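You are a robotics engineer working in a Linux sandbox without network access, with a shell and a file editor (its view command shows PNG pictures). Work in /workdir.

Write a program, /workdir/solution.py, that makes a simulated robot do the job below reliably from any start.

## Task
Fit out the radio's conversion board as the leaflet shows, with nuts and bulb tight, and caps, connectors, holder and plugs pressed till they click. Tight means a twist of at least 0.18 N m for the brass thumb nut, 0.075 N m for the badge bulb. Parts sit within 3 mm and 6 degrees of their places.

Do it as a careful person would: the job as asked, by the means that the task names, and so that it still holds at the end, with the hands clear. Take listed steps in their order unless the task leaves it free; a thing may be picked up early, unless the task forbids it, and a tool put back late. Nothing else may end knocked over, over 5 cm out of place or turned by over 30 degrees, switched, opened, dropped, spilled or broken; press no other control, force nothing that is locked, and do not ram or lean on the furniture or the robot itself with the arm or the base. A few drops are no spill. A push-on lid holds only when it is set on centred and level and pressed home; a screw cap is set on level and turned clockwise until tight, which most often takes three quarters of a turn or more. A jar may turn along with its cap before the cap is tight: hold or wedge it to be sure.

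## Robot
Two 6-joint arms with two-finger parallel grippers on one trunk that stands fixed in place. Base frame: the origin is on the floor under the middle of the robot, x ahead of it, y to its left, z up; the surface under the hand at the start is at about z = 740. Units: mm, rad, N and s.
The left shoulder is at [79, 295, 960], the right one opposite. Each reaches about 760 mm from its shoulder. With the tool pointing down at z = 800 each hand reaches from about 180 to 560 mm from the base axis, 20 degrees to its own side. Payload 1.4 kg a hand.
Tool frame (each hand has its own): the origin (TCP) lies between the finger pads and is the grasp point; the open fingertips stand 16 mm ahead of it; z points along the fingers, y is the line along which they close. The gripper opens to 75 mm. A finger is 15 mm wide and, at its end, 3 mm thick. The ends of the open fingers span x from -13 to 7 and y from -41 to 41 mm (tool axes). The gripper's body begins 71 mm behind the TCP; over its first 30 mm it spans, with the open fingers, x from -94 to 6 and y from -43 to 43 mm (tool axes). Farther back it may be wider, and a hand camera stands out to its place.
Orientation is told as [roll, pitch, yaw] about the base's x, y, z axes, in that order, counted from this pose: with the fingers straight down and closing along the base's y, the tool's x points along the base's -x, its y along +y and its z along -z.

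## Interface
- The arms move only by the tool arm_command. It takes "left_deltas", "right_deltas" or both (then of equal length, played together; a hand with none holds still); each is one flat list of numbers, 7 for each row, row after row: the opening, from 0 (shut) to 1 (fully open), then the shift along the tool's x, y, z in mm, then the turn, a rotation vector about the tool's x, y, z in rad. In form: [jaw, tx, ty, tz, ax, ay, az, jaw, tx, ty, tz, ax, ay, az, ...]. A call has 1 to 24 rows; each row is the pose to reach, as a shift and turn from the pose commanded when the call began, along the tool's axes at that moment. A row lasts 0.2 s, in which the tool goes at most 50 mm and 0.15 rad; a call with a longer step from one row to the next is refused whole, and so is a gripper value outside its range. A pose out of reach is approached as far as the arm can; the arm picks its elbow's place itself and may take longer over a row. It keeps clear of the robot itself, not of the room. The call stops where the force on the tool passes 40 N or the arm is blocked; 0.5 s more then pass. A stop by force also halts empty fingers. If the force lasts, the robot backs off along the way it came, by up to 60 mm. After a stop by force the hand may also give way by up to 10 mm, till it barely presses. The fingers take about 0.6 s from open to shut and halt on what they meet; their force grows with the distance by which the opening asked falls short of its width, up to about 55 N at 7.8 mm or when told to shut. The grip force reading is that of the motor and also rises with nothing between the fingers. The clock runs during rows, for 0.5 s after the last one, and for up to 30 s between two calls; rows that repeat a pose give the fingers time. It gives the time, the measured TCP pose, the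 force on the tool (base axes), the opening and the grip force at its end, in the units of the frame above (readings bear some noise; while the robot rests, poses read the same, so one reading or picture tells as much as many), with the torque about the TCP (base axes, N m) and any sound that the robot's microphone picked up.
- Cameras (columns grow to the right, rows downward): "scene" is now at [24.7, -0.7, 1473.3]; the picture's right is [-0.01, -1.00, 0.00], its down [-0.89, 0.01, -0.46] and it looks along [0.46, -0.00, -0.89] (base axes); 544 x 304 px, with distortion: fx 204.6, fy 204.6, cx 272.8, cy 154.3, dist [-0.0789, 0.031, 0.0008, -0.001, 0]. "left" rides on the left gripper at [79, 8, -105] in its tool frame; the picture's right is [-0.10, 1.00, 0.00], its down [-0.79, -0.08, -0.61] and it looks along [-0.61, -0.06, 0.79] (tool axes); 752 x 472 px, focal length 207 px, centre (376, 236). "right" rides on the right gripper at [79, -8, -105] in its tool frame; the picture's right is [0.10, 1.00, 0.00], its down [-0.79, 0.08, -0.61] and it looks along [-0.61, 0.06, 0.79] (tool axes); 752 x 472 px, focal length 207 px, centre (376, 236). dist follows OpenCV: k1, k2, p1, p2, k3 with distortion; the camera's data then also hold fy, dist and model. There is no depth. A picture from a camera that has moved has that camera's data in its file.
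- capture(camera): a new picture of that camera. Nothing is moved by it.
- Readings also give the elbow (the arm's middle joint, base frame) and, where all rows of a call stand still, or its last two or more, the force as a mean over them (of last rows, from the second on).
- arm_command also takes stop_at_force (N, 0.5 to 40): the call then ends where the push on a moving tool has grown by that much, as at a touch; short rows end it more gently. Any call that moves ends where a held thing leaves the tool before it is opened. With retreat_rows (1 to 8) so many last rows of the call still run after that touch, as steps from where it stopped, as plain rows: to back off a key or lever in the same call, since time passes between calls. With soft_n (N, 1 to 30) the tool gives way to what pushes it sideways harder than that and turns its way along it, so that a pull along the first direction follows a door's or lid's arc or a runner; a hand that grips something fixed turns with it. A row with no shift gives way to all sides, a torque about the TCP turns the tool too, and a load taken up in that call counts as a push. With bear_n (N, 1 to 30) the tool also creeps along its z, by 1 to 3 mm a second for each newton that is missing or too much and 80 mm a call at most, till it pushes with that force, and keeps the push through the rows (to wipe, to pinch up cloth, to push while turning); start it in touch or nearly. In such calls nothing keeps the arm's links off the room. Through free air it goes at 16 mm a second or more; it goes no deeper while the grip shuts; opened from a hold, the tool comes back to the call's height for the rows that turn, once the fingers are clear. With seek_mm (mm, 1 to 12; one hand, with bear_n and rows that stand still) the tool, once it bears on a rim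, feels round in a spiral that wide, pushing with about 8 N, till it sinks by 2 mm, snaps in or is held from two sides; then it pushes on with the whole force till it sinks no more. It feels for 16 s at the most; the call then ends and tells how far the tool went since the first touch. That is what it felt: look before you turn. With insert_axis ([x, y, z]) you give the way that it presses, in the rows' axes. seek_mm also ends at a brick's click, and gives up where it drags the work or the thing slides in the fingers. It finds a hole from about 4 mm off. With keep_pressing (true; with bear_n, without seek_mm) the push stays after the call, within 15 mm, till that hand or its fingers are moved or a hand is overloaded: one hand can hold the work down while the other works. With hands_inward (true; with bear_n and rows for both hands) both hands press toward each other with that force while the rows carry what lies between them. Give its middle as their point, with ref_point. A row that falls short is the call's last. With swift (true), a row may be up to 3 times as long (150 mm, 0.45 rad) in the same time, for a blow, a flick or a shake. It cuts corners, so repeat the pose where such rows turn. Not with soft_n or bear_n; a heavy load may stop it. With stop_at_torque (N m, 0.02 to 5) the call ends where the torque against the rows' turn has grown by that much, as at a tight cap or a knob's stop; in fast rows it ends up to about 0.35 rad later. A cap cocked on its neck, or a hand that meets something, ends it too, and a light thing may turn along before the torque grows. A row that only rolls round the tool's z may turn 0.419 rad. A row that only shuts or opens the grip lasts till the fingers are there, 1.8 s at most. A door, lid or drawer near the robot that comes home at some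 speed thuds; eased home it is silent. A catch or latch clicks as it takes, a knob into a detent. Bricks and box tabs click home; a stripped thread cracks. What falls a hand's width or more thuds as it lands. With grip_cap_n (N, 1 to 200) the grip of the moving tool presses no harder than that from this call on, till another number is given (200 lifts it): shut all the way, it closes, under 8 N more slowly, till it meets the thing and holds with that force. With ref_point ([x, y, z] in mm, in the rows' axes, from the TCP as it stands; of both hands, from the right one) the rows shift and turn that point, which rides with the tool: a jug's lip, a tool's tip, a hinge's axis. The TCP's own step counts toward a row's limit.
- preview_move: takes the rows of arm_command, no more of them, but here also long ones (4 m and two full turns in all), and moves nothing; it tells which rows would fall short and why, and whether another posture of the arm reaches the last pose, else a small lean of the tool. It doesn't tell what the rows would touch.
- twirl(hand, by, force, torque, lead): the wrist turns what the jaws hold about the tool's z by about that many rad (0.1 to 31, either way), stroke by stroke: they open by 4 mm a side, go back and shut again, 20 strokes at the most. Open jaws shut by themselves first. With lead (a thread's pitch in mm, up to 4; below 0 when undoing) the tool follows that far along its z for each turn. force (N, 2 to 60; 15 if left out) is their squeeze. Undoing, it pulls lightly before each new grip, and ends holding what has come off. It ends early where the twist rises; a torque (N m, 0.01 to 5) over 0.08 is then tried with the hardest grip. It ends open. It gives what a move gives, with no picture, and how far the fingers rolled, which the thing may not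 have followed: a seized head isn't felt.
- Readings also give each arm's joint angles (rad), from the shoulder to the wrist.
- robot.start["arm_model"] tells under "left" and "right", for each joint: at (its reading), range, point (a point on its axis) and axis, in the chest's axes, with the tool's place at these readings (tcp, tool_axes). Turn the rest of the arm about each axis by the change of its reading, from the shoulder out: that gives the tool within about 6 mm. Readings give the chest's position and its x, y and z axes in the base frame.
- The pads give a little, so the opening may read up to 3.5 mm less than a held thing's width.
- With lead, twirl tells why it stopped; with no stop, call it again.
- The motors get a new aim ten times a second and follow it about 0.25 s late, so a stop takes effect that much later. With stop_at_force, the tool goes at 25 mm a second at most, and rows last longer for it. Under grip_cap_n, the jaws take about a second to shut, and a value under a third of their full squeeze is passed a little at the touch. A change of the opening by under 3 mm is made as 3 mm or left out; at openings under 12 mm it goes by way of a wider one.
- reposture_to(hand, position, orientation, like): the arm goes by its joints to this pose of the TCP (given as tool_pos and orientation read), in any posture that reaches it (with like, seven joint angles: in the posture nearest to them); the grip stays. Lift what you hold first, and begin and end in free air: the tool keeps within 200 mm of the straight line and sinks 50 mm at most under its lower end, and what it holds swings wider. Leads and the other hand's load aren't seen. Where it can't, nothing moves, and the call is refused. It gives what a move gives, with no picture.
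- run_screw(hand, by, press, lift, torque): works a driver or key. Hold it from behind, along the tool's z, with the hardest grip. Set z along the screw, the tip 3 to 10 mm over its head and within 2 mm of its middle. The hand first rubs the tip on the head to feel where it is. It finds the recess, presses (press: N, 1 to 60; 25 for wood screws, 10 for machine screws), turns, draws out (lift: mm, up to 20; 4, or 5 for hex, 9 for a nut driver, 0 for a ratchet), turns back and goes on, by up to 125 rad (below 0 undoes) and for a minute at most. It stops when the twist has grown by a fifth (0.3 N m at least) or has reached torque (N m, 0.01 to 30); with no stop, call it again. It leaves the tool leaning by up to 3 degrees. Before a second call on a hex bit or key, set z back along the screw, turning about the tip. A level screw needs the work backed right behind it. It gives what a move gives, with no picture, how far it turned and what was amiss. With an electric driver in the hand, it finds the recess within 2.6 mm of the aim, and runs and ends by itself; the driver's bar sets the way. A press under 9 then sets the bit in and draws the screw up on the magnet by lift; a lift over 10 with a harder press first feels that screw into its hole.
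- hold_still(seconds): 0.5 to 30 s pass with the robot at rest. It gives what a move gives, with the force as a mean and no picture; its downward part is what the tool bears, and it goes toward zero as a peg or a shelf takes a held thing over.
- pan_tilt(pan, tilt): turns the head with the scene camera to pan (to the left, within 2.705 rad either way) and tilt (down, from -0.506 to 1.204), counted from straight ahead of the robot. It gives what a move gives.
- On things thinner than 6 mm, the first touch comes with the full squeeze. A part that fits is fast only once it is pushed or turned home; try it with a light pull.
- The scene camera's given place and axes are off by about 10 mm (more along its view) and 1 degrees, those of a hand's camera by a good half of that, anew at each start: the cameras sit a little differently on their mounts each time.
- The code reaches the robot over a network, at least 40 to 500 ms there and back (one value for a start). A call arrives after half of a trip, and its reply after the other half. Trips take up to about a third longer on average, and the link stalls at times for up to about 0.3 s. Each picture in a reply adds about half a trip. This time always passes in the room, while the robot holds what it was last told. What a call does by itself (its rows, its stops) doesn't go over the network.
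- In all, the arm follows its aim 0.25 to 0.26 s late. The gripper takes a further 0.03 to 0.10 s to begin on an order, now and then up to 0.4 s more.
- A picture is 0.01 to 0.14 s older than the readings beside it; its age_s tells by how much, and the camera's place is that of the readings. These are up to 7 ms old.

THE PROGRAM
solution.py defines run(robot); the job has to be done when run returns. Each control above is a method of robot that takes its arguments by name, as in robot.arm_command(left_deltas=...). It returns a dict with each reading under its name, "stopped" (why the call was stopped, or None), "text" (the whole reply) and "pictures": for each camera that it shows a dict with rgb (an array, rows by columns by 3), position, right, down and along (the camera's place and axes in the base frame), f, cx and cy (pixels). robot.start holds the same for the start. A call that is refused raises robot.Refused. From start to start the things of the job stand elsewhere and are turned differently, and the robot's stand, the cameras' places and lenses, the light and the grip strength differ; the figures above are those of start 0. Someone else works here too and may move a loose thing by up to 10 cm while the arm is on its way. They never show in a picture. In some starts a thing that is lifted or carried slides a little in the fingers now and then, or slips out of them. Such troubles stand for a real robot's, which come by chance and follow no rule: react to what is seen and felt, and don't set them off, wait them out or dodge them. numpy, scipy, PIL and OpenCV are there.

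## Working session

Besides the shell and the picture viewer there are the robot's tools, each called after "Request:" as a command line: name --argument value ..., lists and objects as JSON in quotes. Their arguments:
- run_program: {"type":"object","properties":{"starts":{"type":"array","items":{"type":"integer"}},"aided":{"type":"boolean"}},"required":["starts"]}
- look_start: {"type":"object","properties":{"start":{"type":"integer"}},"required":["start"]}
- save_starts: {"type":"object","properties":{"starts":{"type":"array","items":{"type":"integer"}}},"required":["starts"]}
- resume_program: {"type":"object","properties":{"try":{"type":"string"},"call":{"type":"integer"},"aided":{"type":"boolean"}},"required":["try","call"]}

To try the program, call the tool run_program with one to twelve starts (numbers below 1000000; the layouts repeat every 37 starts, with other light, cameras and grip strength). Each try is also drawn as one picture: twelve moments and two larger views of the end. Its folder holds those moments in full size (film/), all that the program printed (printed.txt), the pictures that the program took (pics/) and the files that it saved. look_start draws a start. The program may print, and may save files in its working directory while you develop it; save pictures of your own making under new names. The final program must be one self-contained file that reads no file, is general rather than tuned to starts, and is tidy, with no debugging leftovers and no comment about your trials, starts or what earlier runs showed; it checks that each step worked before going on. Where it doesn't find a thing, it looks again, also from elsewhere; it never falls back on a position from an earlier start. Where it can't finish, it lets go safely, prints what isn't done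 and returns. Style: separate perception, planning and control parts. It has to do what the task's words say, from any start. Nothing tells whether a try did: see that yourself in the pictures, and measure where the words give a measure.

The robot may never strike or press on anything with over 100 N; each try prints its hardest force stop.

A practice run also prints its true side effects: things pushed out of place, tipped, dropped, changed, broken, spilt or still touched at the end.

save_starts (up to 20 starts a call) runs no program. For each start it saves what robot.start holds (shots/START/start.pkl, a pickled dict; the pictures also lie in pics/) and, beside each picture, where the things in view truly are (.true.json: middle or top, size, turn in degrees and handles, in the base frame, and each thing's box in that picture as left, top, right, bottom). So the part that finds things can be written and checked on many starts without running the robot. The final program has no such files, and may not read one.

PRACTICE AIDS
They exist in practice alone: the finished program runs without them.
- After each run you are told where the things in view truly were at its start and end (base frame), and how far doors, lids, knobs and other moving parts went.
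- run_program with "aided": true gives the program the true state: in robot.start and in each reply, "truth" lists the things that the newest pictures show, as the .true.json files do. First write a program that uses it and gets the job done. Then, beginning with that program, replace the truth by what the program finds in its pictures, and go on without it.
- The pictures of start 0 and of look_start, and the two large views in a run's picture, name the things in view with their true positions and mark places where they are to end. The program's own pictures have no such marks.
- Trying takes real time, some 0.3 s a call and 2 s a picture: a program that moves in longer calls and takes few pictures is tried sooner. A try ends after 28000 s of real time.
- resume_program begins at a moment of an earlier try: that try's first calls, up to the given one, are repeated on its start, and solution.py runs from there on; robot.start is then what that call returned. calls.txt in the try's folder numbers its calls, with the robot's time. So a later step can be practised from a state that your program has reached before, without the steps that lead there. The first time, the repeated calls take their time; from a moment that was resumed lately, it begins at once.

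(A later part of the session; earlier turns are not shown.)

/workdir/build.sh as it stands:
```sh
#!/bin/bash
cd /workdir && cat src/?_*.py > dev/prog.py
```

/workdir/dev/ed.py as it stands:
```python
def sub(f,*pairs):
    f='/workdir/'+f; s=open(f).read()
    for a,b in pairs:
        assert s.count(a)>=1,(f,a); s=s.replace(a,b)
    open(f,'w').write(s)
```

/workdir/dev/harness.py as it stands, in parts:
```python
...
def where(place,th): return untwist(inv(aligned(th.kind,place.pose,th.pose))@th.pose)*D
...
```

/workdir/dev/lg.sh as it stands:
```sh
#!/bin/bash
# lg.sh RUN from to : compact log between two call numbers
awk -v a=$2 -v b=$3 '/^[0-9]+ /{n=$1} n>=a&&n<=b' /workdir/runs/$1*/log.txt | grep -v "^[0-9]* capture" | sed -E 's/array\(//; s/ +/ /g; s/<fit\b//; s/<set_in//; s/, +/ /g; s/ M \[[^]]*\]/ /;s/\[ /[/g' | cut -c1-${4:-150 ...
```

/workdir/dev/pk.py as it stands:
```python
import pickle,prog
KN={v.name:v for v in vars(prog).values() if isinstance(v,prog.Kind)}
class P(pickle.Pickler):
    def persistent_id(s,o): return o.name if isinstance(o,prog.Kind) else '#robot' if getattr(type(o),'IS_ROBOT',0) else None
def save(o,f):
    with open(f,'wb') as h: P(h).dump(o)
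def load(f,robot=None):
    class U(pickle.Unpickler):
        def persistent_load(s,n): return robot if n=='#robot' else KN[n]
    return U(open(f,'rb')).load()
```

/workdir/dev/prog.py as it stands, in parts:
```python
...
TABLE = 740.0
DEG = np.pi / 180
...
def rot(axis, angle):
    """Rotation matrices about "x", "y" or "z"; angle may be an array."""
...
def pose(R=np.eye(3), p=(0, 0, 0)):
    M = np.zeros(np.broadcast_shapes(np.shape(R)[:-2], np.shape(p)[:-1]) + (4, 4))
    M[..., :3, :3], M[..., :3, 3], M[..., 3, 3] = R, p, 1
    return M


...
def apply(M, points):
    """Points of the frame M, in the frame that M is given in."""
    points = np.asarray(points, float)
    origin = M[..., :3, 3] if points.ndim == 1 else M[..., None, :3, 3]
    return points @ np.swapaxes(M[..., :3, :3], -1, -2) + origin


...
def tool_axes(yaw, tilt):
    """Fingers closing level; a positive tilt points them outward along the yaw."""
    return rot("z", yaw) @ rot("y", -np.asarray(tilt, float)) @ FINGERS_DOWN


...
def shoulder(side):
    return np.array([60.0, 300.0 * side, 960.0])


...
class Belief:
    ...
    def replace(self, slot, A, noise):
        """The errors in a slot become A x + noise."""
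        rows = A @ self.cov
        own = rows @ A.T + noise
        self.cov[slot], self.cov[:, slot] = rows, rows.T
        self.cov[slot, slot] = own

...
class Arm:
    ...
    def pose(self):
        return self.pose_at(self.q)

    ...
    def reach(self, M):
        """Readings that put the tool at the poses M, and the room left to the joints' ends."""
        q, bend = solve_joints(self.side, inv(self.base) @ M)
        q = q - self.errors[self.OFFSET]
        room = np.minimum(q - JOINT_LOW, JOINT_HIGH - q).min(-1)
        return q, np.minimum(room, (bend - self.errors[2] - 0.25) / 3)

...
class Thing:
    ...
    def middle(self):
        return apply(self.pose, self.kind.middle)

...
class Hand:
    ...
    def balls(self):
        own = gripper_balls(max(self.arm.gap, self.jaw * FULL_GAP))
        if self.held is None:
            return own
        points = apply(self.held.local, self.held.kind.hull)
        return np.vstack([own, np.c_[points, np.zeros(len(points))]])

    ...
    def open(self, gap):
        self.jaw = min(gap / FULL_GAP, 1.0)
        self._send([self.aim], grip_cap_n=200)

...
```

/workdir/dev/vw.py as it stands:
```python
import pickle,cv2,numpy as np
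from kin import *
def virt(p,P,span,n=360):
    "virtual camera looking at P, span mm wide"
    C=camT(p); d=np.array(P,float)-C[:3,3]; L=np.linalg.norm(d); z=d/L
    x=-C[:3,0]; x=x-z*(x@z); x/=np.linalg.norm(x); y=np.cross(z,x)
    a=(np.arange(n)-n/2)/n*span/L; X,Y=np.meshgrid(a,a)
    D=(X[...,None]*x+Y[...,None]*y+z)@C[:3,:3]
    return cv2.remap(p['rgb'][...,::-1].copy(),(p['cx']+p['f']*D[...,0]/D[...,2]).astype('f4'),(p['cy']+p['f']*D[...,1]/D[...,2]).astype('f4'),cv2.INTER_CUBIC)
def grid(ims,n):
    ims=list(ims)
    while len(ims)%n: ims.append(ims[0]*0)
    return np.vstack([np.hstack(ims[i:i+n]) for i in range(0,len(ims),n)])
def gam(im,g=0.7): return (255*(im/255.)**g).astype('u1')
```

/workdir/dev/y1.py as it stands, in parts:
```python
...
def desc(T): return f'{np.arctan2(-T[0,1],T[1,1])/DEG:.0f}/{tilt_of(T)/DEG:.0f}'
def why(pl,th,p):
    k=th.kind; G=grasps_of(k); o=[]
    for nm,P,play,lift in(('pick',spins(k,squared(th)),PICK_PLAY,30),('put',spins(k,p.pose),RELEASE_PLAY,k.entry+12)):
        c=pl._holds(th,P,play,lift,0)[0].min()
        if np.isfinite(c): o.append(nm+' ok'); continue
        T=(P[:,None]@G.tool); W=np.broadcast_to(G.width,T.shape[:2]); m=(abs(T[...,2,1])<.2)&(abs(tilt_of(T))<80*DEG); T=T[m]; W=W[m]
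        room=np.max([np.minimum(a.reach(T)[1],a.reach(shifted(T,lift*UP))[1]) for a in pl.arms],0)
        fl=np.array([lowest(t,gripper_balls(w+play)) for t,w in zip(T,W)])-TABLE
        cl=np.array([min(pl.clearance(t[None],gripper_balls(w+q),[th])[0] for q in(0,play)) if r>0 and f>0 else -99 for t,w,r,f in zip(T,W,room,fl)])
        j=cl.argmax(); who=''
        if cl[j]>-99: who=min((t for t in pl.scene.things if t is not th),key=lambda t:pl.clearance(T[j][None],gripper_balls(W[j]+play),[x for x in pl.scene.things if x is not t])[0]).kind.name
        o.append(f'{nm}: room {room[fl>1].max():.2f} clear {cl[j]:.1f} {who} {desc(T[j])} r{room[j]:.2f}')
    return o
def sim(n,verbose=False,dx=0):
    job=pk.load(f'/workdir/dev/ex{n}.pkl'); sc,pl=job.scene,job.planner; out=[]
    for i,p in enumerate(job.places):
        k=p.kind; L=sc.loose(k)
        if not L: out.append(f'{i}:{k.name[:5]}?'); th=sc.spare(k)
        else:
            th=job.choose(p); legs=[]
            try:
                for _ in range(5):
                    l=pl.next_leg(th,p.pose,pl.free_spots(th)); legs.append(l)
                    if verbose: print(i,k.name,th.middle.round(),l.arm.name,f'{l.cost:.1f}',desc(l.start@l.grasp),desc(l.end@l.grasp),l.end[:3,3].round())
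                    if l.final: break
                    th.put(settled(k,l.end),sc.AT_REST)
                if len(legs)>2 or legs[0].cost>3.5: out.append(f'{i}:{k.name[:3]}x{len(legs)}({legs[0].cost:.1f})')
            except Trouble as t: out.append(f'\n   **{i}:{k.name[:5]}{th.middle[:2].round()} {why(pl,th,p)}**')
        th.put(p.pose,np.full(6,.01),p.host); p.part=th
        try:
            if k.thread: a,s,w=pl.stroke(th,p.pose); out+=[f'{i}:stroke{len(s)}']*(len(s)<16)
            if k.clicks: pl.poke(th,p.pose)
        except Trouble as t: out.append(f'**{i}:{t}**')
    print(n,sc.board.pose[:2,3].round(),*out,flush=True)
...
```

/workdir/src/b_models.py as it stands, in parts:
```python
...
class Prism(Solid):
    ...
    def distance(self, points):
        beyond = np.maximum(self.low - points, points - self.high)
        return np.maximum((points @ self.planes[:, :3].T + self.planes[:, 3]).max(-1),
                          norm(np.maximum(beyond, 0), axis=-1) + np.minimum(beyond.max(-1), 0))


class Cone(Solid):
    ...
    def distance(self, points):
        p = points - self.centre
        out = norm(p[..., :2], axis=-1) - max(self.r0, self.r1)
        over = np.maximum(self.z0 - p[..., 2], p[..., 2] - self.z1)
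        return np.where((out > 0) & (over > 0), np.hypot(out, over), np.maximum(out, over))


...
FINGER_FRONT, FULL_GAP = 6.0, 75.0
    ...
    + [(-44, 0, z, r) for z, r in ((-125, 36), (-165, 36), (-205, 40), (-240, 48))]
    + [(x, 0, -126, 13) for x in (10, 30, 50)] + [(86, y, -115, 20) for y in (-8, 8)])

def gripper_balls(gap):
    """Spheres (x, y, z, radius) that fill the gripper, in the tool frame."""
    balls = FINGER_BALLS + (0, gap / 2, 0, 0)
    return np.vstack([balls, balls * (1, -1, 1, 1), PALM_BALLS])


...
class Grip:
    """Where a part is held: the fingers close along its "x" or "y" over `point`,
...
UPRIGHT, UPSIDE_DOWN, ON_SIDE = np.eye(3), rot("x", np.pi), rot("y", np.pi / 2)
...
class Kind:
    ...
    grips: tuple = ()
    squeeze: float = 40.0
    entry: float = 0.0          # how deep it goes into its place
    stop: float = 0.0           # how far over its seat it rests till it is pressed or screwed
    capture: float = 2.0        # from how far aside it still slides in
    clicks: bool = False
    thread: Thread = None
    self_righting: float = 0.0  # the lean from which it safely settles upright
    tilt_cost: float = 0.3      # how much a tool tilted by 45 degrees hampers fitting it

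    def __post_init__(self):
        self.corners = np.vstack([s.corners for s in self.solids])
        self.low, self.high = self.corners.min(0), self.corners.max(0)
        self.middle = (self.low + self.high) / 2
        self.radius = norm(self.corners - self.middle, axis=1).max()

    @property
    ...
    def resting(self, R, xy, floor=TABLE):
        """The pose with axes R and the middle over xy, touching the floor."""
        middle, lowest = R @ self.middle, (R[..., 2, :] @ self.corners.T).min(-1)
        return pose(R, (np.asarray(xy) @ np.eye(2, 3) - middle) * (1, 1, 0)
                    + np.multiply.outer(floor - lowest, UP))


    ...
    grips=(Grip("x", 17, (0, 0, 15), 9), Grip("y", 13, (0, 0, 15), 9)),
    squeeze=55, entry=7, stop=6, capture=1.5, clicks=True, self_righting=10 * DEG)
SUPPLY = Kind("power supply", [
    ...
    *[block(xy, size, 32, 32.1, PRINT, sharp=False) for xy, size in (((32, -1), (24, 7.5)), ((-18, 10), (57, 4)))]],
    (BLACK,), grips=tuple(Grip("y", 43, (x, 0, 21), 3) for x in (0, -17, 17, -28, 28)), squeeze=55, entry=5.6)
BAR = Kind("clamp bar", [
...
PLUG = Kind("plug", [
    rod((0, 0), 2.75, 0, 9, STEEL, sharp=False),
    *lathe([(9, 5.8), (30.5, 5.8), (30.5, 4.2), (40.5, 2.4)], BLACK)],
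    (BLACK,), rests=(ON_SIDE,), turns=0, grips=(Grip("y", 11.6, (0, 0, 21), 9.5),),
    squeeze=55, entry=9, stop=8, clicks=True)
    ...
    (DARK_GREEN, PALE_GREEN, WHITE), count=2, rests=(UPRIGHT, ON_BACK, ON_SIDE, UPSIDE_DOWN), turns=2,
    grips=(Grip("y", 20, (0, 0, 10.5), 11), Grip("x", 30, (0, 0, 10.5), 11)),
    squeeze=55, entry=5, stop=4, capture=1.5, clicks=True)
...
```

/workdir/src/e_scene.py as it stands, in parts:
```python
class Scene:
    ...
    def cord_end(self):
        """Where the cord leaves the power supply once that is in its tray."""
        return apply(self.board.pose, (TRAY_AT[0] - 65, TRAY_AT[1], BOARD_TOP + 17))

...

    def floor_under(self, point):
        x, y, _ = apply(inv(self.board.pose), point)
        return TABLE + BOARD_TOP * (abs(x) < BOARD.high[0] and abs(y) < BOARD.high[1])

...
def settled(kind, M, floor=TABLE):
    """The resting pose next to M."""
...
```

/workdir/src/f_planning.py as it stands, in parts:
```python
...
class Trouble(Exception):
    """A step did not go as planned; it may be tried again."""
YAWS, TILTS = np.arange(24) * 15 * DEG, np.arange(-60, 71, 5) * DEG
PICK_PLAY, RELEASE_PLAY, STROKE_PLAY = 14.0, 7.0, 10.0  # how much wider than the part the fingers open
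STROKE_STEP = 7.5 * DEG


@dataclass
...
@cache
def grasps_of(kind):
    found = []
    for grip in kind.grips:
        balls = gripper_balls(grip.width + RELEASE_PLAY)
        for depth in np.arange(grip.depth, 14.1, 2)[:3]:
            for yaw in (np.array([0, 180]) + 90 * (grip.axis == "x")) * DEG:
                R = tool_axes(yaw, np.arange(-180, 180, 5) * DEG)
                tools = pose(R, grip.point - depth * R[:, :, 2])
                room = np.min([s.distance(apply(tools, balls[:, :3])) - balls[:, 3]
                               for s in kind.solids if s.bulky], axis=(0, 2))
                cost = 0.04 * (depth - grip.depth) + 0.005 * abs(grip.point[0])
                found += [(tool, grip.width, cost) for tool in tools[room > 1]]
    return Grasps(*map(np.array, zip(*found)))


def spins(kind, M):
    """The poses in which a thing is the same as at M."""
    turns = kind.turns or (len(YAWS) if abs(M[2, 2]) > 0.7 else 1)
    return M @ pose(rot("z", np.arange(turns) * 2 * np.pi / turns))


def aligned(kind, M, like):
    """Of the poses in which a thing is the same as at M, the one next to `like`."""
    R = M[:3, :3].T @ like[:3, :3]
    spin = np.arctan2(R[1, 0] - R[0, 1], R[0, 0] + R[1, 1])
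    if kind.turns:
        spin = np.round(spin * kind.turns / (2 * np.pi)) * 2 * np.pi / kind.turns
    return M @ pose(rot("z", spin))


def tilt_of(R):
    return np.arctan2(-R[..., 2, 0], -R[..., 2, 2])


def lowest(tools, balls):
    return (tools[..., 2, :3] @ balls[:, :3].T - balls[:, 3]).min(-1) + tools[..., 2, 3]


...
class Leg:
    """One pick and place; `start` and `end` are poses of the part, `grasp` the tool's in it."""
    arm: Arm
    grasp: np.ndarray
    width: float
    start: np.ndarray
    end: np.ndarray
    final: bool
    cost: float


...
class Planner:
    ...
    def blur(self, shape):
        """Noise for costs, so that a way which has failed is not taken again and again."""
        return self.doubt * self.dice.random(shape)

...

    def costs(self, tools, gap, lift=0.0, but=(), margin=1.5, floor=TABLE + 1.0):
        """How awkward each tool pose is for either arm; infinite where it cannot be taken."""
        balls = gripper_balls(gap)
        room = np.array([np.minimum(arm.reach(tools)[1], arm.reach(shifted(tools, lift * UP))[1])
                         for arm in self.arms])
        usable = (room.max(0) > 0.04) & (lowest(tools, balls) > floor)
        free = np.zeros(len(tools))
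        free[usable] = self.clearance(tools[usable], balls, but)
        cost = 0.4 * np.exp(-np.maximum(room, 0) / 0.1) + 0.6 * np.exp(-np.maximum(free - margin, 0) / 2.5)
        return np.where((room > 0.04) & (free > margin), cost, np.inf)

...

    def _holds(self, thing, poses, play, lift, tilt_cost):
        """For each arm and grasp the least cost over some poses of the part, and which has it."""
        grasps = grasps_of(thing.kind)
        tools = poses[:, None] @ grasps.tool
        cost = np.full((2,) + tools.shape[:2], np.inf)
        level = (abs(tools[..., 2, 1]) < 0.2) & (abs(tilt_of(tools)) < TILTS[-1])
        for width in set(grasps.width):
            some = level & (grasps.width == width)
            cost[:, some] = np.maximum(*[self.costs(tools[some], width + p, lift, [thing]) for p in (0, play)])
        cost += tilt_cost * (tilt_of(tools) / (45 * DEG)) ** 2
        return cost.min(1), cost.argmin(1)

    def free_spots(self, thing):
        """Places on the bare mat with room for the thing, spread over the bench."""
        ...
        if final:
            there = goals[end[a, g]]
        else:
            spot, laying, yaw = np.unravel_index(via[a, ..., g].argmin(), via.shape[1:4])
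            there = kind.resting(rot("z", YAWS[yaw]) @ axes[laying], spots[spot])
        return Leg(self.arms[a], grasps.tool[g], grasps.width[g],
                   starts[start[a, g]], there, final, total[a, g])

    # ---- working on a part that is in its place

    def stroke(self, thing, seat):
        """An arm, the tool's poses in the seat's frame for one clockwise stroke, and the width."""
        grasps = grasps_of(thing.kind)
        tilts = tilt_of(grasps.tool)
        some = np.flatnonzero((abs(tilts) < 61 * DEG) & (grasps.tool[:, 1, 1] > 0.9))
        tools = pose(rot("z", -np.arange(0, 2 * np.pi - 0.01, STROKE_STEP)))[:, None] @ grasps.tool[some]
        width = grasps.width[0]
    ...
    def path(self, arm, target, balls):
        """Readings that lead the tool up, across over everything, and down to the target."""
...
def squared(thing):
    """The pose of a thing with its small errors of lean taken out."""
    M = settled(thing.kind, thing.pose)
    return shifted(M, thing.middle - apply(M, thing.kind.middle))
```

View /workdir/v/a.png

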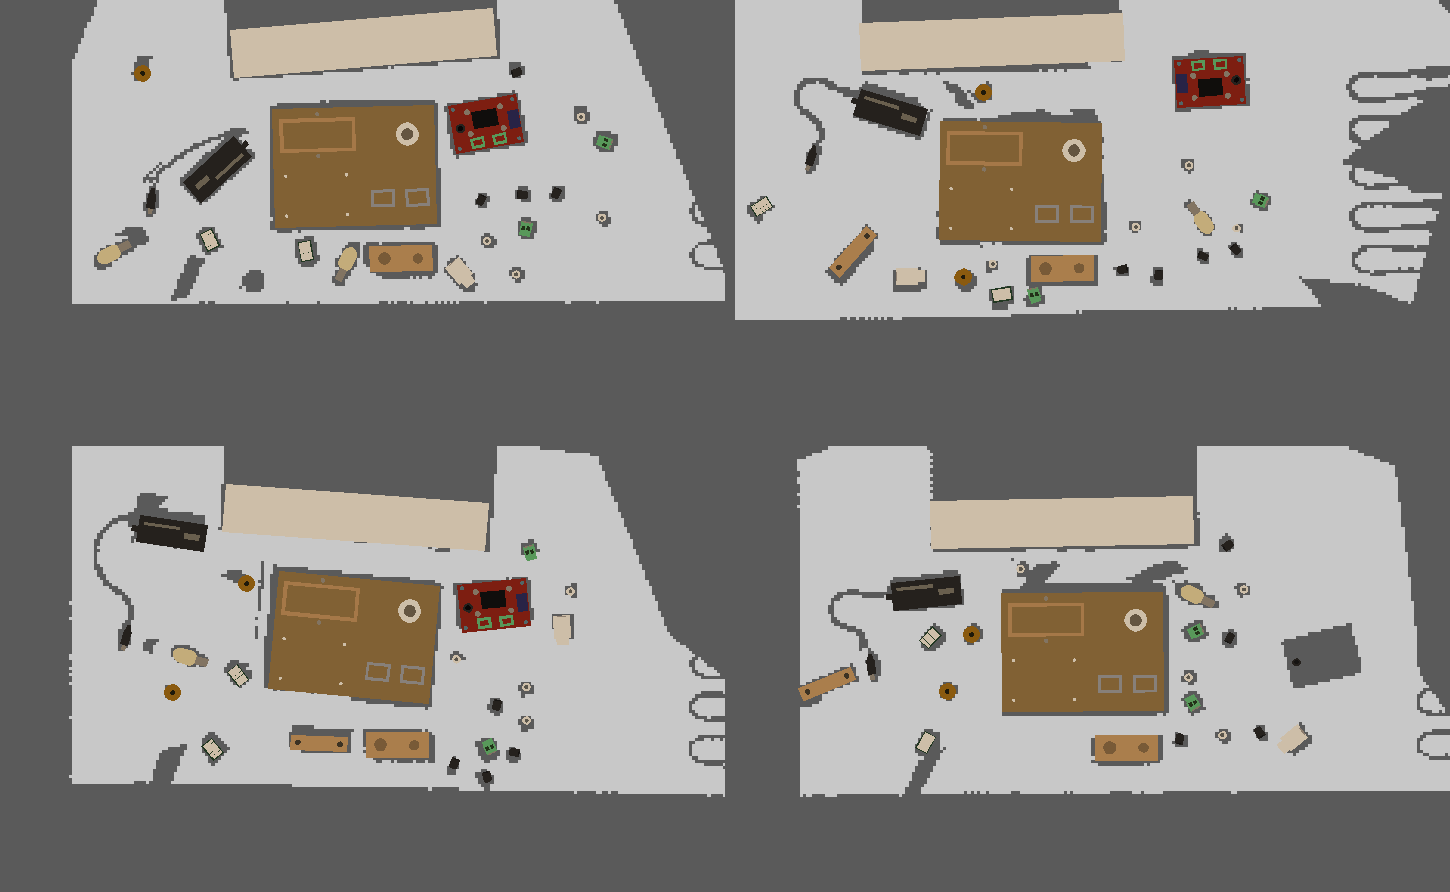

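```bash
cd /workdir && dev/lg.sh 025_start75 78 135 120 | grep -v "fit board\|fit lever" | sed -E 's/ gap .*//' | head -120
```

```text
78 188s r close<pick<fetch 2 [395.4 -278.7 761.5] F [1.22 -0.14 1.46] 
79 190s r glide<rise<pick 3 [395. -278.6 784.4] F [1.8 -0.5 -2.7] 
81 193s r travel<come_over 10 [519.7 -15.9 850.6] F [-8.6 -4.4 -1.4] 
83 196s r glide<come_over 5 [514.2 -13.6 795.6] F [-3.8 -2.8 -0.3] 
 at [0.2 0.7 17.8 -0. -0. 0.4]
 seen [0. 2.6 19.3 -0. -0. 0.2] slid [0.5 0.3 -1.3] sd [0.2 0.3]
85 199s r glide 4 [519.9 -14.1 786.2] F [-6.1 -3.1 0.7] 
 at [1. -0.5 9.5 -0.2 -0.1 -0.1]
 seen [1.6 -2.1 9.5 -0.1 -0.3 -0.1] slid [0.6 0.4 -1. ] sd [0.1 0.3]
87 201s r settle 4 [519.2 -14.8 783.3] F [2.6 1.2 0.4] 
 at [0.4 0.1 6.8 -0.1 -0.2 -0.1]
88 203s r glide 3 [519.7 -14.1 779.9] F [-6.6 -4.2 1.9] 
 at [0.1 -1. 3.4 -0.3 -0.1 -0.2]
89 204s r press 4 [519.7 -14.9 778.8] F [4.74 1.98 7.78] 
 at [-1. -1.1 2.2 -0.2 0.3 -0.3]
90 206s r press 4 [519.4 -15.4 777.8] F [-4.84 -1.52 11.84] 
 at [-1.4 -0.6 1.1 0. 0.5 -0.2]
91 208s r press 4 [518.8 -15.7 776.7] F [-1.99 -1.05 16.15] 
 at [-1.9 -0.1 -0. 0.1 0.6 -0.1]
92 209s r press 4 [518.6 -16.2 775.5] F [-3.66 -1.41 20.33] 
 at [-2.2 0.3 -1.3 0.1 0.6 -0.1]
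93 211s r press 4 [516.5 -16.7 773.6] F [-3.49 -1.26 23.78] 
 at [-3.3 2.2 -3.3 0.4 1. -0.1]
94 213s r press 4 [515.7 -18.7 770.8] F [-3.09 -1.49 26.58] 
 at [-4.5 3.8 -6.3 1.1 1.4 -0.1]
95 214s r press 4 [514.6 -19.7 767.3] F [-0.25 0.38 27.37] 
 at [-5.2 5.1 -9.8 1.1 1.5 -0.1]
96 216s r press 4 [514.3 -20.2 765.9] F [0.34 0.54 30.86] 
 at [-5.7 5.4 -11.2 1.1 1.6 -0.1]
97 218s r press 7 [519.4 -13.4 780.5] F [5.3 1.7 4.3] 
 at [1.6 -0.5 3.7 0.1 -0.3 0.1]
 seen [0.9 -2.9 3.8 0.2 -0.3 -0.1] slid [0.6 0.4 -1.1] sd [0.1 0.3]
 MISSED [-0.15 0.4 ] next [0. -0.5]
99 221s r glide 3 [518.1 -13.8 786.9] F [0.2 -0.9 -2. ] 
 at [-0.3 -0.1 10.3 0.2 -0.2 -0.2]
100 222s r glide 2 [517.4 -14.4 784.1] F [0.5 -1.3 0.2] 
 at [-0.6 0.9 7.4 0.4 -0.1 -0.1]
 seen [-0.7 -0.5 7.2 0.5 -0.1 -0.1] slid [0.6 0.4 -1.1] sd [0.1 0.3]
102 224s r glide 3 [518.2 -13.3 780.3] F [-2.3 -1.9 2.3] 
 at [0.1 0.2 3.4 0.3 -0.1 -0.1]
103 226s r press 4 [517.6 -15.8 776.1] F [-4.28 -1.71 4.71] 
 at [-2.8 0.7 -0.8 0.2 0.8 -0.3]
104 228s r press 4 [517.4 -16.9 774.8] F [2.29 1.04 9.14] 
 at [-3.3 1.2 -2.2 0.2 0.9 -0.2]
105 229s r press 4 [516.8 -16.6 773.9] F [2.28 1. 13.36] 
 at [-3.7 1.4 -3.1 0.3 1.1 -0.3]
106 231s r press 4 [516.9 -17.7 772.8] F [0.31 0.23 18.06] 
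 at [-3.9 2. -4.3 0.5 1.2 -0.2]
107 233s r press 4 [515.5 -18. 771.4] F [0.19 0.08 21.21] 
 at [-4.7 3. -5.6 0.4 1.3 -0.2]
108 234s r press 4 [513.8 -18.8 769.2] F [-1.9 -1.08 24.45] 
 at [-5.8 4.8 -8. 0.9 1.6 -0.2]
109 236s r press 4 [513.1 -20.1 767.3] F [0.93 0.51 26.71] 
 at [-7. 5.7 -10. 1.1 1.9 -0.3]
110 238s r press 4 [512.2 -22. 763.5] F [1.83 1.28 28.34] 
 at [-8.6 7. -13.9 1.5 2.4 -0.2]
111 240s r press 7 [517.9 -14.6 778.2] F [-8.3 -3. 0.5] 
 at [-0.7 0.4 1.2 0.2 0.3 -0.2]
 seen [-0.6 -0.5 1.5 0.4 0.2 -0.2] slid [0.6 0.4 -0.9] sd [0.1 0.3]
 MISSED [0.48 -0.66] next [-1. 0.]
113 242s r glide 3 [518.4 -13.7 786.2] F [0.4 -0.1 -1.9] 
 at [0. 0.1 9.3 0.1 0.1 -0.1]
114 244s r glide 2 [518.8 -14.1 785. ] F [3.3 0.9 0.5] 
 at [-0.1 -0.2 8.1 -0.1 0.1 -0.2]
 seen [-0.1 -1.8 8.3 0.1 0.1 -0.2] slid [0.6 0.4 -0.8] sd [0.1 0.3]
116 246s r settle 4 [517.3 -14.2 783.9] F [5.5 1.2 0.5] 
 at [-0.3 1.1 7. 0.1 0. -0.1]
117 248s r glide 3 [518.5 -14. 780.3] F [-0.3 -0.1 1.7] 
 at [0.1 -0. 3.4 -0.1 -0.1 -0.1]
118 249s r press 4 [517.4 -15.9 775.7] F [2.52 0.61 3.66] 
 at [-2.3 0.8 -1.2 -0.2 0.6 -0.1]
119 251s r press 4 [517.3 -16.5 775. ] F [4.88 1.78 7.99] 
 at [-3.1 1. -1.9 -0.1 0.9 -0.1]
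120 253s r press 4 [516.5 -17.2 773.5] F [-3.11 -1.14 12.22] 
 at [-3.7 1.8 -3.4 0. 1. -0.2]
121 254s r press 4 [516.3 -17.4 772.6] F [2.25 0.71 17.2 ] 
 at [-4.1 1.9 -4.3 -0. 1.2 -0.2]
122 256s r press 4 [515.9 -18.4 771.8] F [-2.38 -0.78 20.55] 
 at [-4.7 2.8 -5.3 0.5 1.5 -0.1]
123 258s r press 4 [513.7 -19.2 769.5] F [1.16 0.53 23.98] 
 at [-5.8 5. -7.7 0.8 1.7 -0.2]
124 260s r press 4 [513.1 -20.7 766.9] F [0.09 -0.02 26.86] 
 at [-7.2 5.8 -10.3 0.9 2. -0.2]
125 261s r press 4 [511.5 -21.4 763.5] F [1.74 0.4 28.52] 
 at [-8.6 7. -13.8 1. 2.4 -0.2]
126 264s r press 7 [518.5 -14.3 779.5] F [-9.5 -4. 1.1] 
 at [-0.3 -0.4 2.6 -0.2 0.4 -0.1]
 seen [-0.2 -1.5 3.4 -0.1 0.3 -0.2] slid [0.6 0.4 -0.7] sd [0.1 0.3]
 MISSED [-1.13 -0.29] next [0.5 1. ]
128 266s r glide 3 [520.1 -12.9 788. ] F [-4.7 -2.3 -0.7] 
 at [0.8 -1.9 11.4 -0.2 0.2 -0.2]
129 267s r glide 2 [519. -14. 784.5] F [4.3 2.2 -1.2] 
 at [-0.1 -0.7 7.9 -0.2 0.3 -0.1]
 seen [0.2 -2.2 7.6 -0. 0.3 -0.2] slid [0.6 0.4 -0.6] sd [0.1 0.3]
131 270s r settle 4 [519.5 -14. 784.6] F [7.5 3.7 -2. ] 
 at [0.4 -0.7 7.6 -0. -0.1 -0.2]
132 271s r glide 3 [519.9 -12. 780.5] F [8.1 2.2 1.1] 
 at [1.9 -1.5 3.5 -0.2 -0.2 -0.1]
133 273s r press 4 [519.4 -12.8 779. ] F [3.56 1.17 7.33] 
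 at [1. -1. 1.9 -0. 0.1 -0.1]
134 274s r press 4 [518.9 -13. 777.6] F [1.68 -0.24 10.97] 
 at [0.7 -0.5 0.6 -0. 0.2 -0.1]
135 276s r press 4 [518.4 -13.6 776.9] F [-4.88 -2.06 16.06] 
 at [0. 0.1 -0.3 0.3 0.5 -0.1]
```

```bash
cd /workdir && grep -n "LEG" runs/025_start75/log.txt | head -4; dev/lg.sh 025_start75 160 190 120 | grep -v "fit board\|fit lever" | sed -E 's/ gap [0-9.]+ [0-9.]+//' | cut -c1-110 | tail -32; cd dev && python sv.py 025_start75 86 98 112 127 s50
```

```text
101:  LEG lever connector [445. 112. 747.] right cost 2.9 yaw 11 tilt 35 -> yaw -75 tilt 35 [ 400. -280.  740.] width 20
128:  LEG lever connector [ 401. -281.  747.] right cost 1.8 yaw -74 tilt -10 -> yaw -89 tilt -10 final width 20
388:  LEG lever connector [464. 269. 747.] left cost 2.9 yaw 25 tilt 40 -> yaw -75 tilt 40 [ 485. -140.  740.] width 20
413:  LEG lever connector [ 484. -141.  747.] right cost 1.6 yaw -76 tilt 0 -> yaw -89 tilt -0 final width 20
167 326s r press 4 [516.6 -18.5 772.6] F [-1.82 -0.22 16.95] 
 at [-4.8 2.1 -4.4 0.4 0.7 0.1]
168 327s r press 4 [515.9 -19.7 770.8] F [-0.14 0.25 21.49] 
 at [-5.6 3.2 -6.3 0.7 1. 0. ]
169 329s r press 4 [514.4 -20.9 769. ] F [1.06 1.08 24.76] 
 at [-6.9 4.7 -8.1 0.7 1.2 0.1]
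170 331s r press 4 [513.1 -21.9 766.2] F [-1.07 0.28 26.33] 
 at [-7.6 6.5 -11. 1.3 1.4 0.1]
171 332s r press 4 [512.1 -22.5 763.2] F [1.54 1.81 28.66] 
 at [-9. 7.2 -14.1 1.6 1.9 -0.1]
172 335s r press 7 [518.2 -15.8 776.9] F [3.7 1.5 0.2] 
 at [-1.2 0.4 0.1 -0.1 -0.4 0.1]
 seen [-1. -0.3 0.7 -0.1 -0.4 0.1] slid [0.7 0.4 -0.5] sd [0.1 0.3]
174 337s r open<let_go 1 [518.9 -15.9 778.9] F [-5.72 -2.05 0.52] 
175 338s r glide<withdraw<let_go 4 [520. -20.6 808.2] F [-5.1 -1. -1.3] 
 RESTS [0.02 -0.31 1.48 0.06 -0.48 0.51]
177 341s r travel<press_home 3 [519.4 -13.9 812.7] F [8. 3.1 -0.9] 
178 343s r close<press_home 2 [519.1 -13.3 814.4] F [1.94 0.77 -0.61] 
179 344s r travel<come_over<press_home 2 [519.5 -13.1 837.7] F [-0.7 0.6 -1.7] 
181 347s r glide<come_over<press_home 4 [520. -9.4 802.4] F [-0.8 0.2 1.3] 
183 349s r settle<press_home 4 [518.2 -9.9 790.2] F [-6. -2.9 0.7] 
184 351s r glide<press_home 3 [518.1 -9.4 786.3] F [-6.9 -4.7 3.3] 
185 352s r press<press_home 4 [518.2 -10.4 784.7] F [-4.43 -3.08 8.23] 
186 354s r press<press_home 4 [517.8 -10.8 783.5] F [1.31 -0.55 12.82] 
187 356s r press<press_home 4 [517. -11.2 781.6] F [-2.03 -2.45 16.04]  heard: snap
188 357s r press<press_home 4 [518. -9.4 785.7] F [-4.1 -1.7 1.7] 
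189 359s r glide<rise<press_home 3 [516.5 -9.5 807.8] F [0.5 0.3 -1.2] 
 POKED True
CHECKPOINT 189
STEP fit 17 lever connector
 LEG lever connector [464. 269. 747.] left cost 2.9 yaw 25 tilt 40 -> yaw -75 tilt 40 [485. -140. 740.] width 
190 366s r park<travel<pick 16 [265.4 -470.9 994. ] F [2.9 -2. 0.7] 
```

View /workdir/v/a.png

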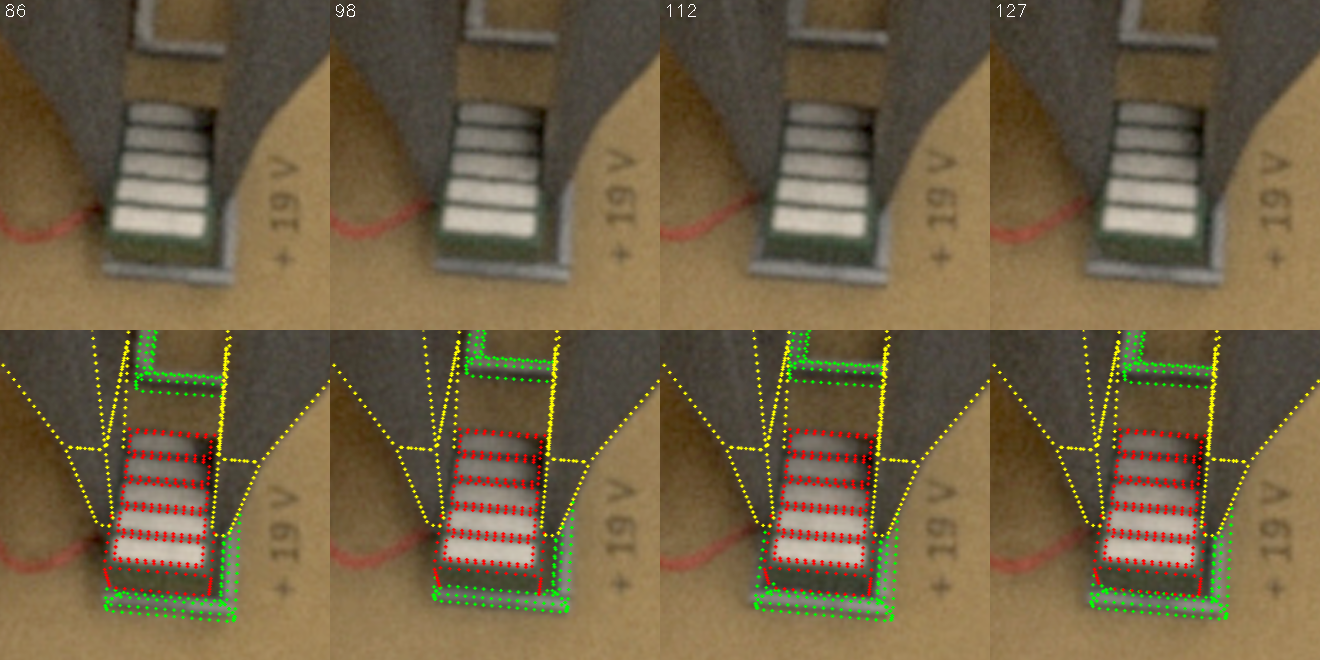

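```bash
cd /workdir && awk '/STEP fit 9/{p=1} /STEP fit 10/{p=0} p' runs/025_start1/log.txt | grep -E "LEG|seen|MISS|RESTS|heard|capture.*_sight" | sed -E 's/ +/ /g; s/\[ /[/g; s/capture.*//' | cut -c1-130 | paste -sd' ' | sed 's/MISSED/\nMISSED/g; s/LEG/\nLEG/g; s/slid \[[^]]*\]//g; s/sd \[[^]]*\]//g'
```

```text
 
LEG terminal block [478. -244. 747.] right cost 3.2 yaw -10 tilt 10 -> yaw -105 tilt 10 [413. -349. 746.] width 17  
LEG terminal block [409. -359. 747.] right cost 2.1 yaw -105 tilt -40 -> yaw 1 tilt 50 final width 17 261   seen [1.8 -0.1 14.2 -0.3 -0.9 -0.1]   263   seen [1.1 0.8 8.9 -0.3 -0.6 -0.2]   277   seen [-0.1 1.9 6.7 0.9 -0.1 -0.4]    
MISSED [0.74 -0.66] next [-0.5 0. ] 280   seen [1. -1.3 7.5 -0.4 -0.2 0.4]   294   seen [-0.3 0.5 6.7 0.7 0.1 -0.2]    
MISSED [-0.79 -0.27] next [0.5 1. ] 297   seen [0.2 0.7 11.6 0.2 -0.2 -0.2]   309   seen [-1.6 1.2 6.5 0.8 -0.1 -0.4]    
MISSED [0.06 1.67] next [1.5 0.5] 312   seen [-0.9 3.7 9.2 -0.2 0.3 -0.2]   326   seen [-1.5 3.4 6.7 1.1 0.2 0. ]    
MISSED [1.61 1.15] next [-1.5 0. ] 329   seen [2.7 -1. 9.5 0.2 -0.6 -0.1]   336 497s r press<set_in<fit 4 [487.9 105.9 785.6] F [0.59 0.59 7.84] M [-0.12 0.2 -0.03] gap 16.0 57.1 heard: snap  RESTS [1.05 -0.01 0.08 -0.23 0.1 -0.42]
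```

```bash
cd /workdir && python - <<'E'
import sys; sys.path.insert(0,'dev')
from ed import sub
s=open('src/f_planning.py').read()
a=s.index("    def _holds(self"); b=s.index("    # ---- working on a part that is in its place")
new='''    def _holds(self, thing, poses, extra, play, lift, tilt_cost):
        """For each arm and grasp the least cost over some poses of the part, and which has it."""
        grasps = grasps_of(thing.kind)
        tools = poses[:, None] @ grasps.tool
        cost = np.full((2,) + tools.shape[:2], np.inf)
        level = (abs(tools[..., 2, 1]) < 0.3) & (abs(tilt_of(tools)) < TILTS[-1])
        for width in set(grasps.width):
            some = level & (grasps.width == width)
            cost[:, some] = np.maximum(*[self.costs(tools[some], width + p, lift, [thing]) for p in (0, play)])
        cost += tilt_cost * ((tilt_of(tools) - BEST_TILT) / (45 * DEG)) ** 2 + np.reshape(extra, (-1, 1))
        return cost.min(1), cost.argmin(1)

    def _free_spots(self, thing, axes):
        """Spots on the bare mat, and by spot, axes and yaw the cost of laying the thing there."""
        scene, kind = self.scene, thing.kind
        bare = scene.mat | scene.footprint(thing, 10)
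        for other in scene.things:
            if other is not thing:
                bare &= ~scene.footprint(other, 3)
        bare &= abs(scene.CELLS[..., 1] - scene.board.pose[1, 3]) < 440
        if kind is PLUG:
            bare &= norm(scene.CELLS - scene.cord_end[:2], axis=-1) < 210
        room = ndimage.distance_transform_edt(np.pad(bare, 1))[1:-1, 1:-1] * scene.CELL
        near = np.min([norm(scene.CELLS - shoulder(arm.side)[:2], axis=-1) for arm in self.arms], axis=0) < 660
        spots, left = [], room * near
        while left.max() > min((kind.high - kind.low)[:2]) / 2 + 14:
            spots.append(scene.CELLS[np.unravel_index(left.argmax(), left.shape)])
            left[norm(scene.CELLS - spots[-1], axis=-1) < 45] = 0
        spots = np.reshape(spots, (-1, 2))
        outlines = apply(kind.resting(rot("z", YAWS) @ axes[:, None], (0, 0)), kind.hull)[..., :2]
        cells = (spots[:, None, None, None] + outlines - scene.CELLS[0, 0]) / scene.CELL
        gaps = ndimage.map_coordinates(room, np.moveaxis(cells, -1, 0), order=1).min(-1)
        return spots, np.where(gaps > 9, np.exp(-gaps / 8), np.inf)

    @staticmethod
    def _layings(kind):
        """Axes in which a part may be let go on the mat, with the rest that it then takes."""
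        rests = [R for R in kind.rests if R is kind.rests[0] or R is UPRIGHT]
        layings = [(R, k, 0.0) for k, R in enumerate(rests)]
        for lean in np.arange(5 * DEG, kind.self_righting + 0.01, 5 * DEG) * (len(rests) - 1):
            layings += [(rot(grip.axis, way * lean), 1, 0.5 * (lean / kind.self_righting) ** 2)
                        for grip in kind.grips for way in (1, -1) if lean]
        return len(rests), *map(np.array, zip(*layings))

    def _stopovers(self, thing, axes):
        """Spots, and the cost of holding the part there by arm, spot, laying, yaw and grasp."""
        kind, grasps = thing.kind, grasps_of(thing.kind)
        spots, crowding = self._free_spots(thing, axes)
        tools = kind.resting(axes, (0, 0))[:, None] @ grasps.tool
        gap = grasps.width.max() + PICK_PLAY
        usable = ((abs(tools[..., 2, 1]) < 0.01) & (abs(tilt_of(tools)) < 61 * DEG)
                  & (lowest(tools, gripper_balls(gap)) > TABLE + 1))
        height = np.median(tools[usable][:, 2, 3])
        grid = pose(tool_axes(YAWS[:, None], TILTS), np.c_[spots, np.full(len(spots), height)][:, None, None])
        table = self.costs(grid.reshape(-1, 4, 4), gap, 30, [thing], min(3 + kind.radius / 4, 10), 0, 0.08)
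        table = table.reshape((2,) + grid.shape[:3]).astype("f4") + 0.1 * TILTS.astype("f4") ** 2
        yaw = np.round(np.arctan2(-tools[..., 0, 1], tools[..., 1, 1]) / YAWS[1]).astype(int)
        tilt = abs(tilt_of(tools)[..., None] - TILTS).argmin(-1)
        cost = table[:, :, (yaw[:, None] + np.arange(len(YAWS))[:, None]) % len(YAWS), tilt[:, None]]
        return spots, cost + (np.where(usable, 0, np.inf)[:, None] + crowding[..., None]).astype("f4")

    def next_leg(self, thing, goal):
        """The first leg of the cheapest way to the goal, over regrasps on the mat if need be."""
        kind, grasps = thing.kind, grasps_of(thing.kind)
        starts, goals, leans = spins(kind, squared(thing)), spins(kind, goal), leans_of(kind)
        goals, leans = np.repeat(goals, len(leans), 0), np.tile(leans, (len(goals), 1, 1))
        pick, start = self._holds(thing, starts, 0, PICK_PLAY, 30, 0.1)
        put, end = self._holds(thing, goals @ leans, 3 * abs(leans[:, 2, 1]), RELEASE_PLAY,
                               kind.entry + 12, kind.tilt_cost)
        if np.isinf(put.min()):
            raise Trouble(f"the place of the {kind.name} is out of reach")
        own = 1 + grasps.cost + self.blur(pick.shape)
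        onward = put
        if np.isfinite(pick.min()) and (pick + own + put).min() > put.min() + 2.2:
            rests, axes, settles, risk = self._layings(kind)
            spots, stop = self._stopovers(thing, axes)
            for _ in range(3):
                value = (stop[:, :, :rests] + (own + onward).astype("f4")[:, None, None, None]).min((0, 4))
                if not kind.turns:
                    upright = axes[:rests, 2, 2] > 0.9
                    value[:, upright] = value[:, upright].min(-1, keepdims=True)
                via = stop + (value[:, settles] + risk[:, None]).astype("f4")[..., None]
                onward = np.minimum(put, via.min((1, 2, 3), initial=np.inf))
        total = pick + own + onward
        a, g = np.unravel_index(total.argmin(), total.shape)
        if np.isinf(total[a, g]):
            return self._haul(thing)
        leg = Leg(self.arms[a], grasps.tool[g], grasps.width[g], starts[start[a, g]], goals[end[a, g]])
        if put[a, g] <= onward[a, g]:
            leg.lean = leans[end[a, g]]
        else:
            spot, laying, yaw = np.unravel_index(via[a, ..., g].argmin(), via.shape[1:4])
            leg.end = kind.resting(rot("z", YAWS[yaw]) @ axes[laying], spots[spot])
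        return leg

    def _pinch(self, thing, start):
        """An arm, tool pose and opening with which a part can be pinched at any angle at all."""
        kind, R = thing.kind, tool_axes(np.arange(0, 360, 5)[:, None] * DEG, TILTS).reshape(-1, 3, 3)
        tools = np.concatenate([pose(R, apply(start, grip.point) - depth * R[:, :, 2])
                                for grip in kind.grips for depth in np.arange(grip.depth, 14.1, 2)[-3:]])
        tools = tools[np.max([arm.reach(tools)[1] for arm in self.arms], axis=0) > 0]
        gaps = np.linspace(min(grip.width for grip in kind.grips) + PICK_PLAY, FULL_GAP, 5)
        cost = np.full((len(gaps), 2, len(tools)), np.inf)
        for row, gap in zip(cost, gaps):
            room = room_round(kind, inv(start) @ tools, gripper_balls(gap))
            row[:, room > 1] = (self.costs(tools[room > 1], gap, 25, [thing], -2, spare=0.01)
                                + 2 * np.exp(-room[room > 1] / 3) + gap / 100)
        cost += 0.3 * tilt_of(tools) ** 2 + self.blur(cost.shape)
        if np.isinf(cost.min(initial=np.inf)):
            raise Trouble(f"the {kind.name} is out of reach")
        g, a, k = np.unravel_index(cost.argmin(), cost.shape)
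        return a, tools[k], gaps[g]

    def _haul(self, thing):
        """A leg that only brings a part to where the arm is at ease."""
        kind, start = thing.kind, squared(thing)
        a, tool, gap = self._pinch(thing, start)
        spots, crowding = self._free_spots(thing, start[None, :3, :3])
        ends = kind.resting(rot("z", YAWS) @ start[:3, :3], spots[:, None]).reshape(-1, 4, 4)
        grasp, arm = inv(start) @ tool, self.arms[a]
        cost = self.costs(ends @ grasp, gap, 30, [thing], 3)[a] + 2 * crowding.ravel()
        cost += np.maximum(norm(ends[:, :2, 3] - shoulder(arm.side)[:2], axis=1) - 430, 0) / 150
        cost += norm(ends[:, :3, 3] - start[:3, 3], axis=1) / 1000 + self.blur(cost.shape)
        if np.isinf(cost.min(initial=np.inf)):
            raise Trouble(f"there is no room for the {kind.name}")
        return Leg(arm, grasp, gap - PICK_PLAY, start, ends[cost.argmin()], askew=True)

'''
open('src/f_planning.py','w').write(s[:a]+new+s[b:])
sub('src/f_planning.py',
("STROKE_STEP = 7.5 * DEG\n","STROKE_STEP = 7.5 * DEG\nBEST_TILT = -8 * DEG    # the camera sees little of a place when it is tilted down toward the bench\n"),
("""@cache
def grasps_of(kind):""",'''def room_round(kind, tools, balls):
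    """For each tool pose in a part's frame, how far its balls stay from the part."""
    centres = apply(tools, balls[:, :3])
    return np.min([(s.distance(centres) - balls[:, 3]).min(-1) for s in kind.solids if s.bulky], axis=0)


@cache
def grasps_of(kind):'''),
("""                room = np.min([s.distance(apply(tools, balls[:, :3])) - balls[:, 3]
                               for s in kind.solids if s.bulky], axis=(0, 2))
""",""),
("tools[room > 1]]\n    return Grasps","tools[room_round(kind, tools, balls) > 1]]\n    return Grasps"),
("def aligned(kind, M, like):",'''def leans_of(kind):
    """Poses, from its place, in which a part may be let go there: level or leaning on an edge."""
    angles = np.arange(-kind.lean, kind.lean + 0.01, 5 * DEG)
    edges = np.outer(-np.sign(angles.round(3)), (0, kind.high[1] - 3, 0))
    R = rot("x", angles)
    return pose(R, edges * (1 - 0.25 * abs(angles))[:, None] - (R @ edges[..., None])[..., 0])


def aligned(kind, M, like):'''),
("""    final: bool
    cost: float
""","""    lean: np.ndarray = None     # if the end is the part's place: its pose there when it is let go
    askew: bool = False         # the fingers don't close along a grip, so `width` is a bound
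"""),
("""    def costs(self, tools, gap, lift=0.0, but=(), margin=1.5, floor=TABLE + 1.0):""",
 """    def costs(self, tools, gap, lift=0.0, but=(), margin=1.5, floor=TABLE + 1.0, spare=0.03):"""),
("room.max(0) > 0.04","room.max(0) > spare"),("(room > 0.04) & (free > margin)","(room > spare) & usable & (free > margin)"),
)
sub('src/b_models.py',
("    tilt_cost: float = 0.3 ","    lean: float = 0.0           # how far it may lean about its x when it is let go in its place\n    tilt_cost: float = 0.3 "),
("squeeze=55, entry=5.6)","squeeze=55, entry=5.6,\n    lean=15 * DEG)"),
("squeeze=55, entry=7, stop=6, capture=1.5, clicks=True, self_righting=10 * DEG)","squeeze=55, entry=7, stop=6, capture=1.5, clicks=True, self_righting=10 * DEG, tilt_cost=0.8)"),
("""grips=(Grip("y", 20, (0, 0, 10.5), 11), Grip("x", 30, (0, 0, 10.5), 11)),""","""grips=(Grip("y", 20, (0, 0, 11.5), 10), Grip("x", 30, (0, 0, 11.5), 10)),"""),
("(86, y, -115, 20)","(86, y, -115, 23)"),
)
sub('src/e_scene.py',("    def floor_under(self, point):",'''    def footprint(self, thing, margin):
        """The cells of the mat under a thing and within a margin round it."""
        local = apply(inv(thing.pose), np.dstack([self.CELLS, np.full(self.mat.shape, thing.middle[2])]))
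        return np.maximum(thing.kind.low - local, local - thing.kind.high).max(-1) < margin

    def floor_under(self, point):'''))
s=open('dev/y1.py').read()
s=s.replace("pl.next_leg(th,p.pose,pl.free_spots(th))","pl.next_leg(th,p.pose)").replace("f'{l.cost:.1f}',","'askew %.0f'%(l.width+14) if l.askew else '',").replace("if l.final: break","if l.lean is not None: break")
s=s.replace("th.put(settled(k,l.end),sc.AT_REST)","sc.mat|=sc.footprint(th,10); th.put(settled(k,l.end),sc.AT_REST)")
s=s.replace("if len(legs)>2 or legs[0].cost>3.5: out.append(f'{i}:{k.name[:3]}x{len(legs)}({legs[0].cost:.1f})')","ln=np.arcsin(l.lean[2,1])/DEG if l.lean is not None else 99\n                if len(legs)>2 or legs[0].askew or abs(ln)>1: out.append(f'{i}:{k.name[:3]}x{len(legs)}'+f'H{legs[0].width+14:.0f}({desc(legs[0].start@legs[0].grasp)})'*legs[0].askew+f'L{ln:.0f}({desc(l.end@l.grasp)})'*int(abs(ln)>1))")
s=s.replace("pl._holds(th,P,play,lift,0)","pl._holds(th,P,0,play,lift,0)").replace("{why(pl,th,p)}","{t} {why(pl,th,p)}").replace("        th.put(p.pose,np.full","        if th.known: sc.mat|=sc.footprint(th,10)\n        th.put(p.pose,np.full")
open('dev/y1.py','w').write(s)
E
./build.sh; cd dev; time (python y1.py 0 1 2 3 4 > /tmp/a.txt 2>&1 & python y1.py 5 6 7 8 9 > /tmp/b.txt 2>&1; wait); cat /tmp/a.txt /tmp/b.txt
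```

```text
Still running in the background as job /tmp/bash_jobs.1000/53bd72f58fcf (pid 7481).
```

```bash
cat /tmp/a.txt /tmp/b.txt; free -m; ps aux --sort=-%cpu | head -4 | cut -c1-150
```

```text
0 [477.  78.] 14:thumb?
1 [579.  36.] 
   **8:cap[ 731. -226.] the cap is out of reach ['pick: room -0.48 clear -99.0  -74/-75 r-0.98', 'put ok']** 9:terx3 10:terx3H39(-125/-25) 11:powx2L15(91/-0) 12:clamp? 13:stroke10 14:thumb? 19:stroke13
2 [503. 104.] 9:terx3 11:powx2H75(-120/-30)
3 [524.  46.] 
   **6:cap[668.  25.] the cap is out of reach ['pick: room -0.15 clear -99.0  -54/-75 r-0.98', 'put ok']** 9:terx3 11:powx2H75(120/-25) 17:lever?
4 [555. 131.] 9:terx3 11:powx2H75(55/45)L5(89/-5) 13:thux2H75(30/45) 19:stroke13
5 [480. -14.] 8:capx3H38(5/35) 10:terx3 11:powx2H75(60/45) 18:lamx2H75(50/-0)
6 [531. 132.] 8:capx2H38(-0/40) 10:terx4H51(25/45) 14:thumb?
7 [521.  50.] 
   **4:ampli[ 776. -197.] the amplifier is out of reach ['pick: room -0.19 clear -99.0  132/-35 r-0.32', 'put ok']** 5:capx2H38(30/25) 9:terx3 11:powx2H75(125/-30)
8 [539.  37.] 10:terx3 11:powx2H75(40/50)L10(85/-10) 13:stroke13
9 [515.  31.] 4:ampli? 8:capx2H38(20/40) 10:terx3 11:powx2H75(110/-20)
               total        used        free      shared  buff/cache   available
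Mem:            3984         381        3616          13         217        3602
Swap:              0           0           0
USER       PID %CPU %MEM    VSZ   RSS TTY      STAT START   TIME COMMAND
root      3623  0.2  0.0      0     0 ?        I    17:10   0:47 [kdamond.0]
root         1  0.2  0.3  65992 13884 ?        S<Ll 13:53   1:14 /process_api --firecracker-init --addr 0.0.0.0:2024 --max-ws-buffer-size 32768 --bloc
```

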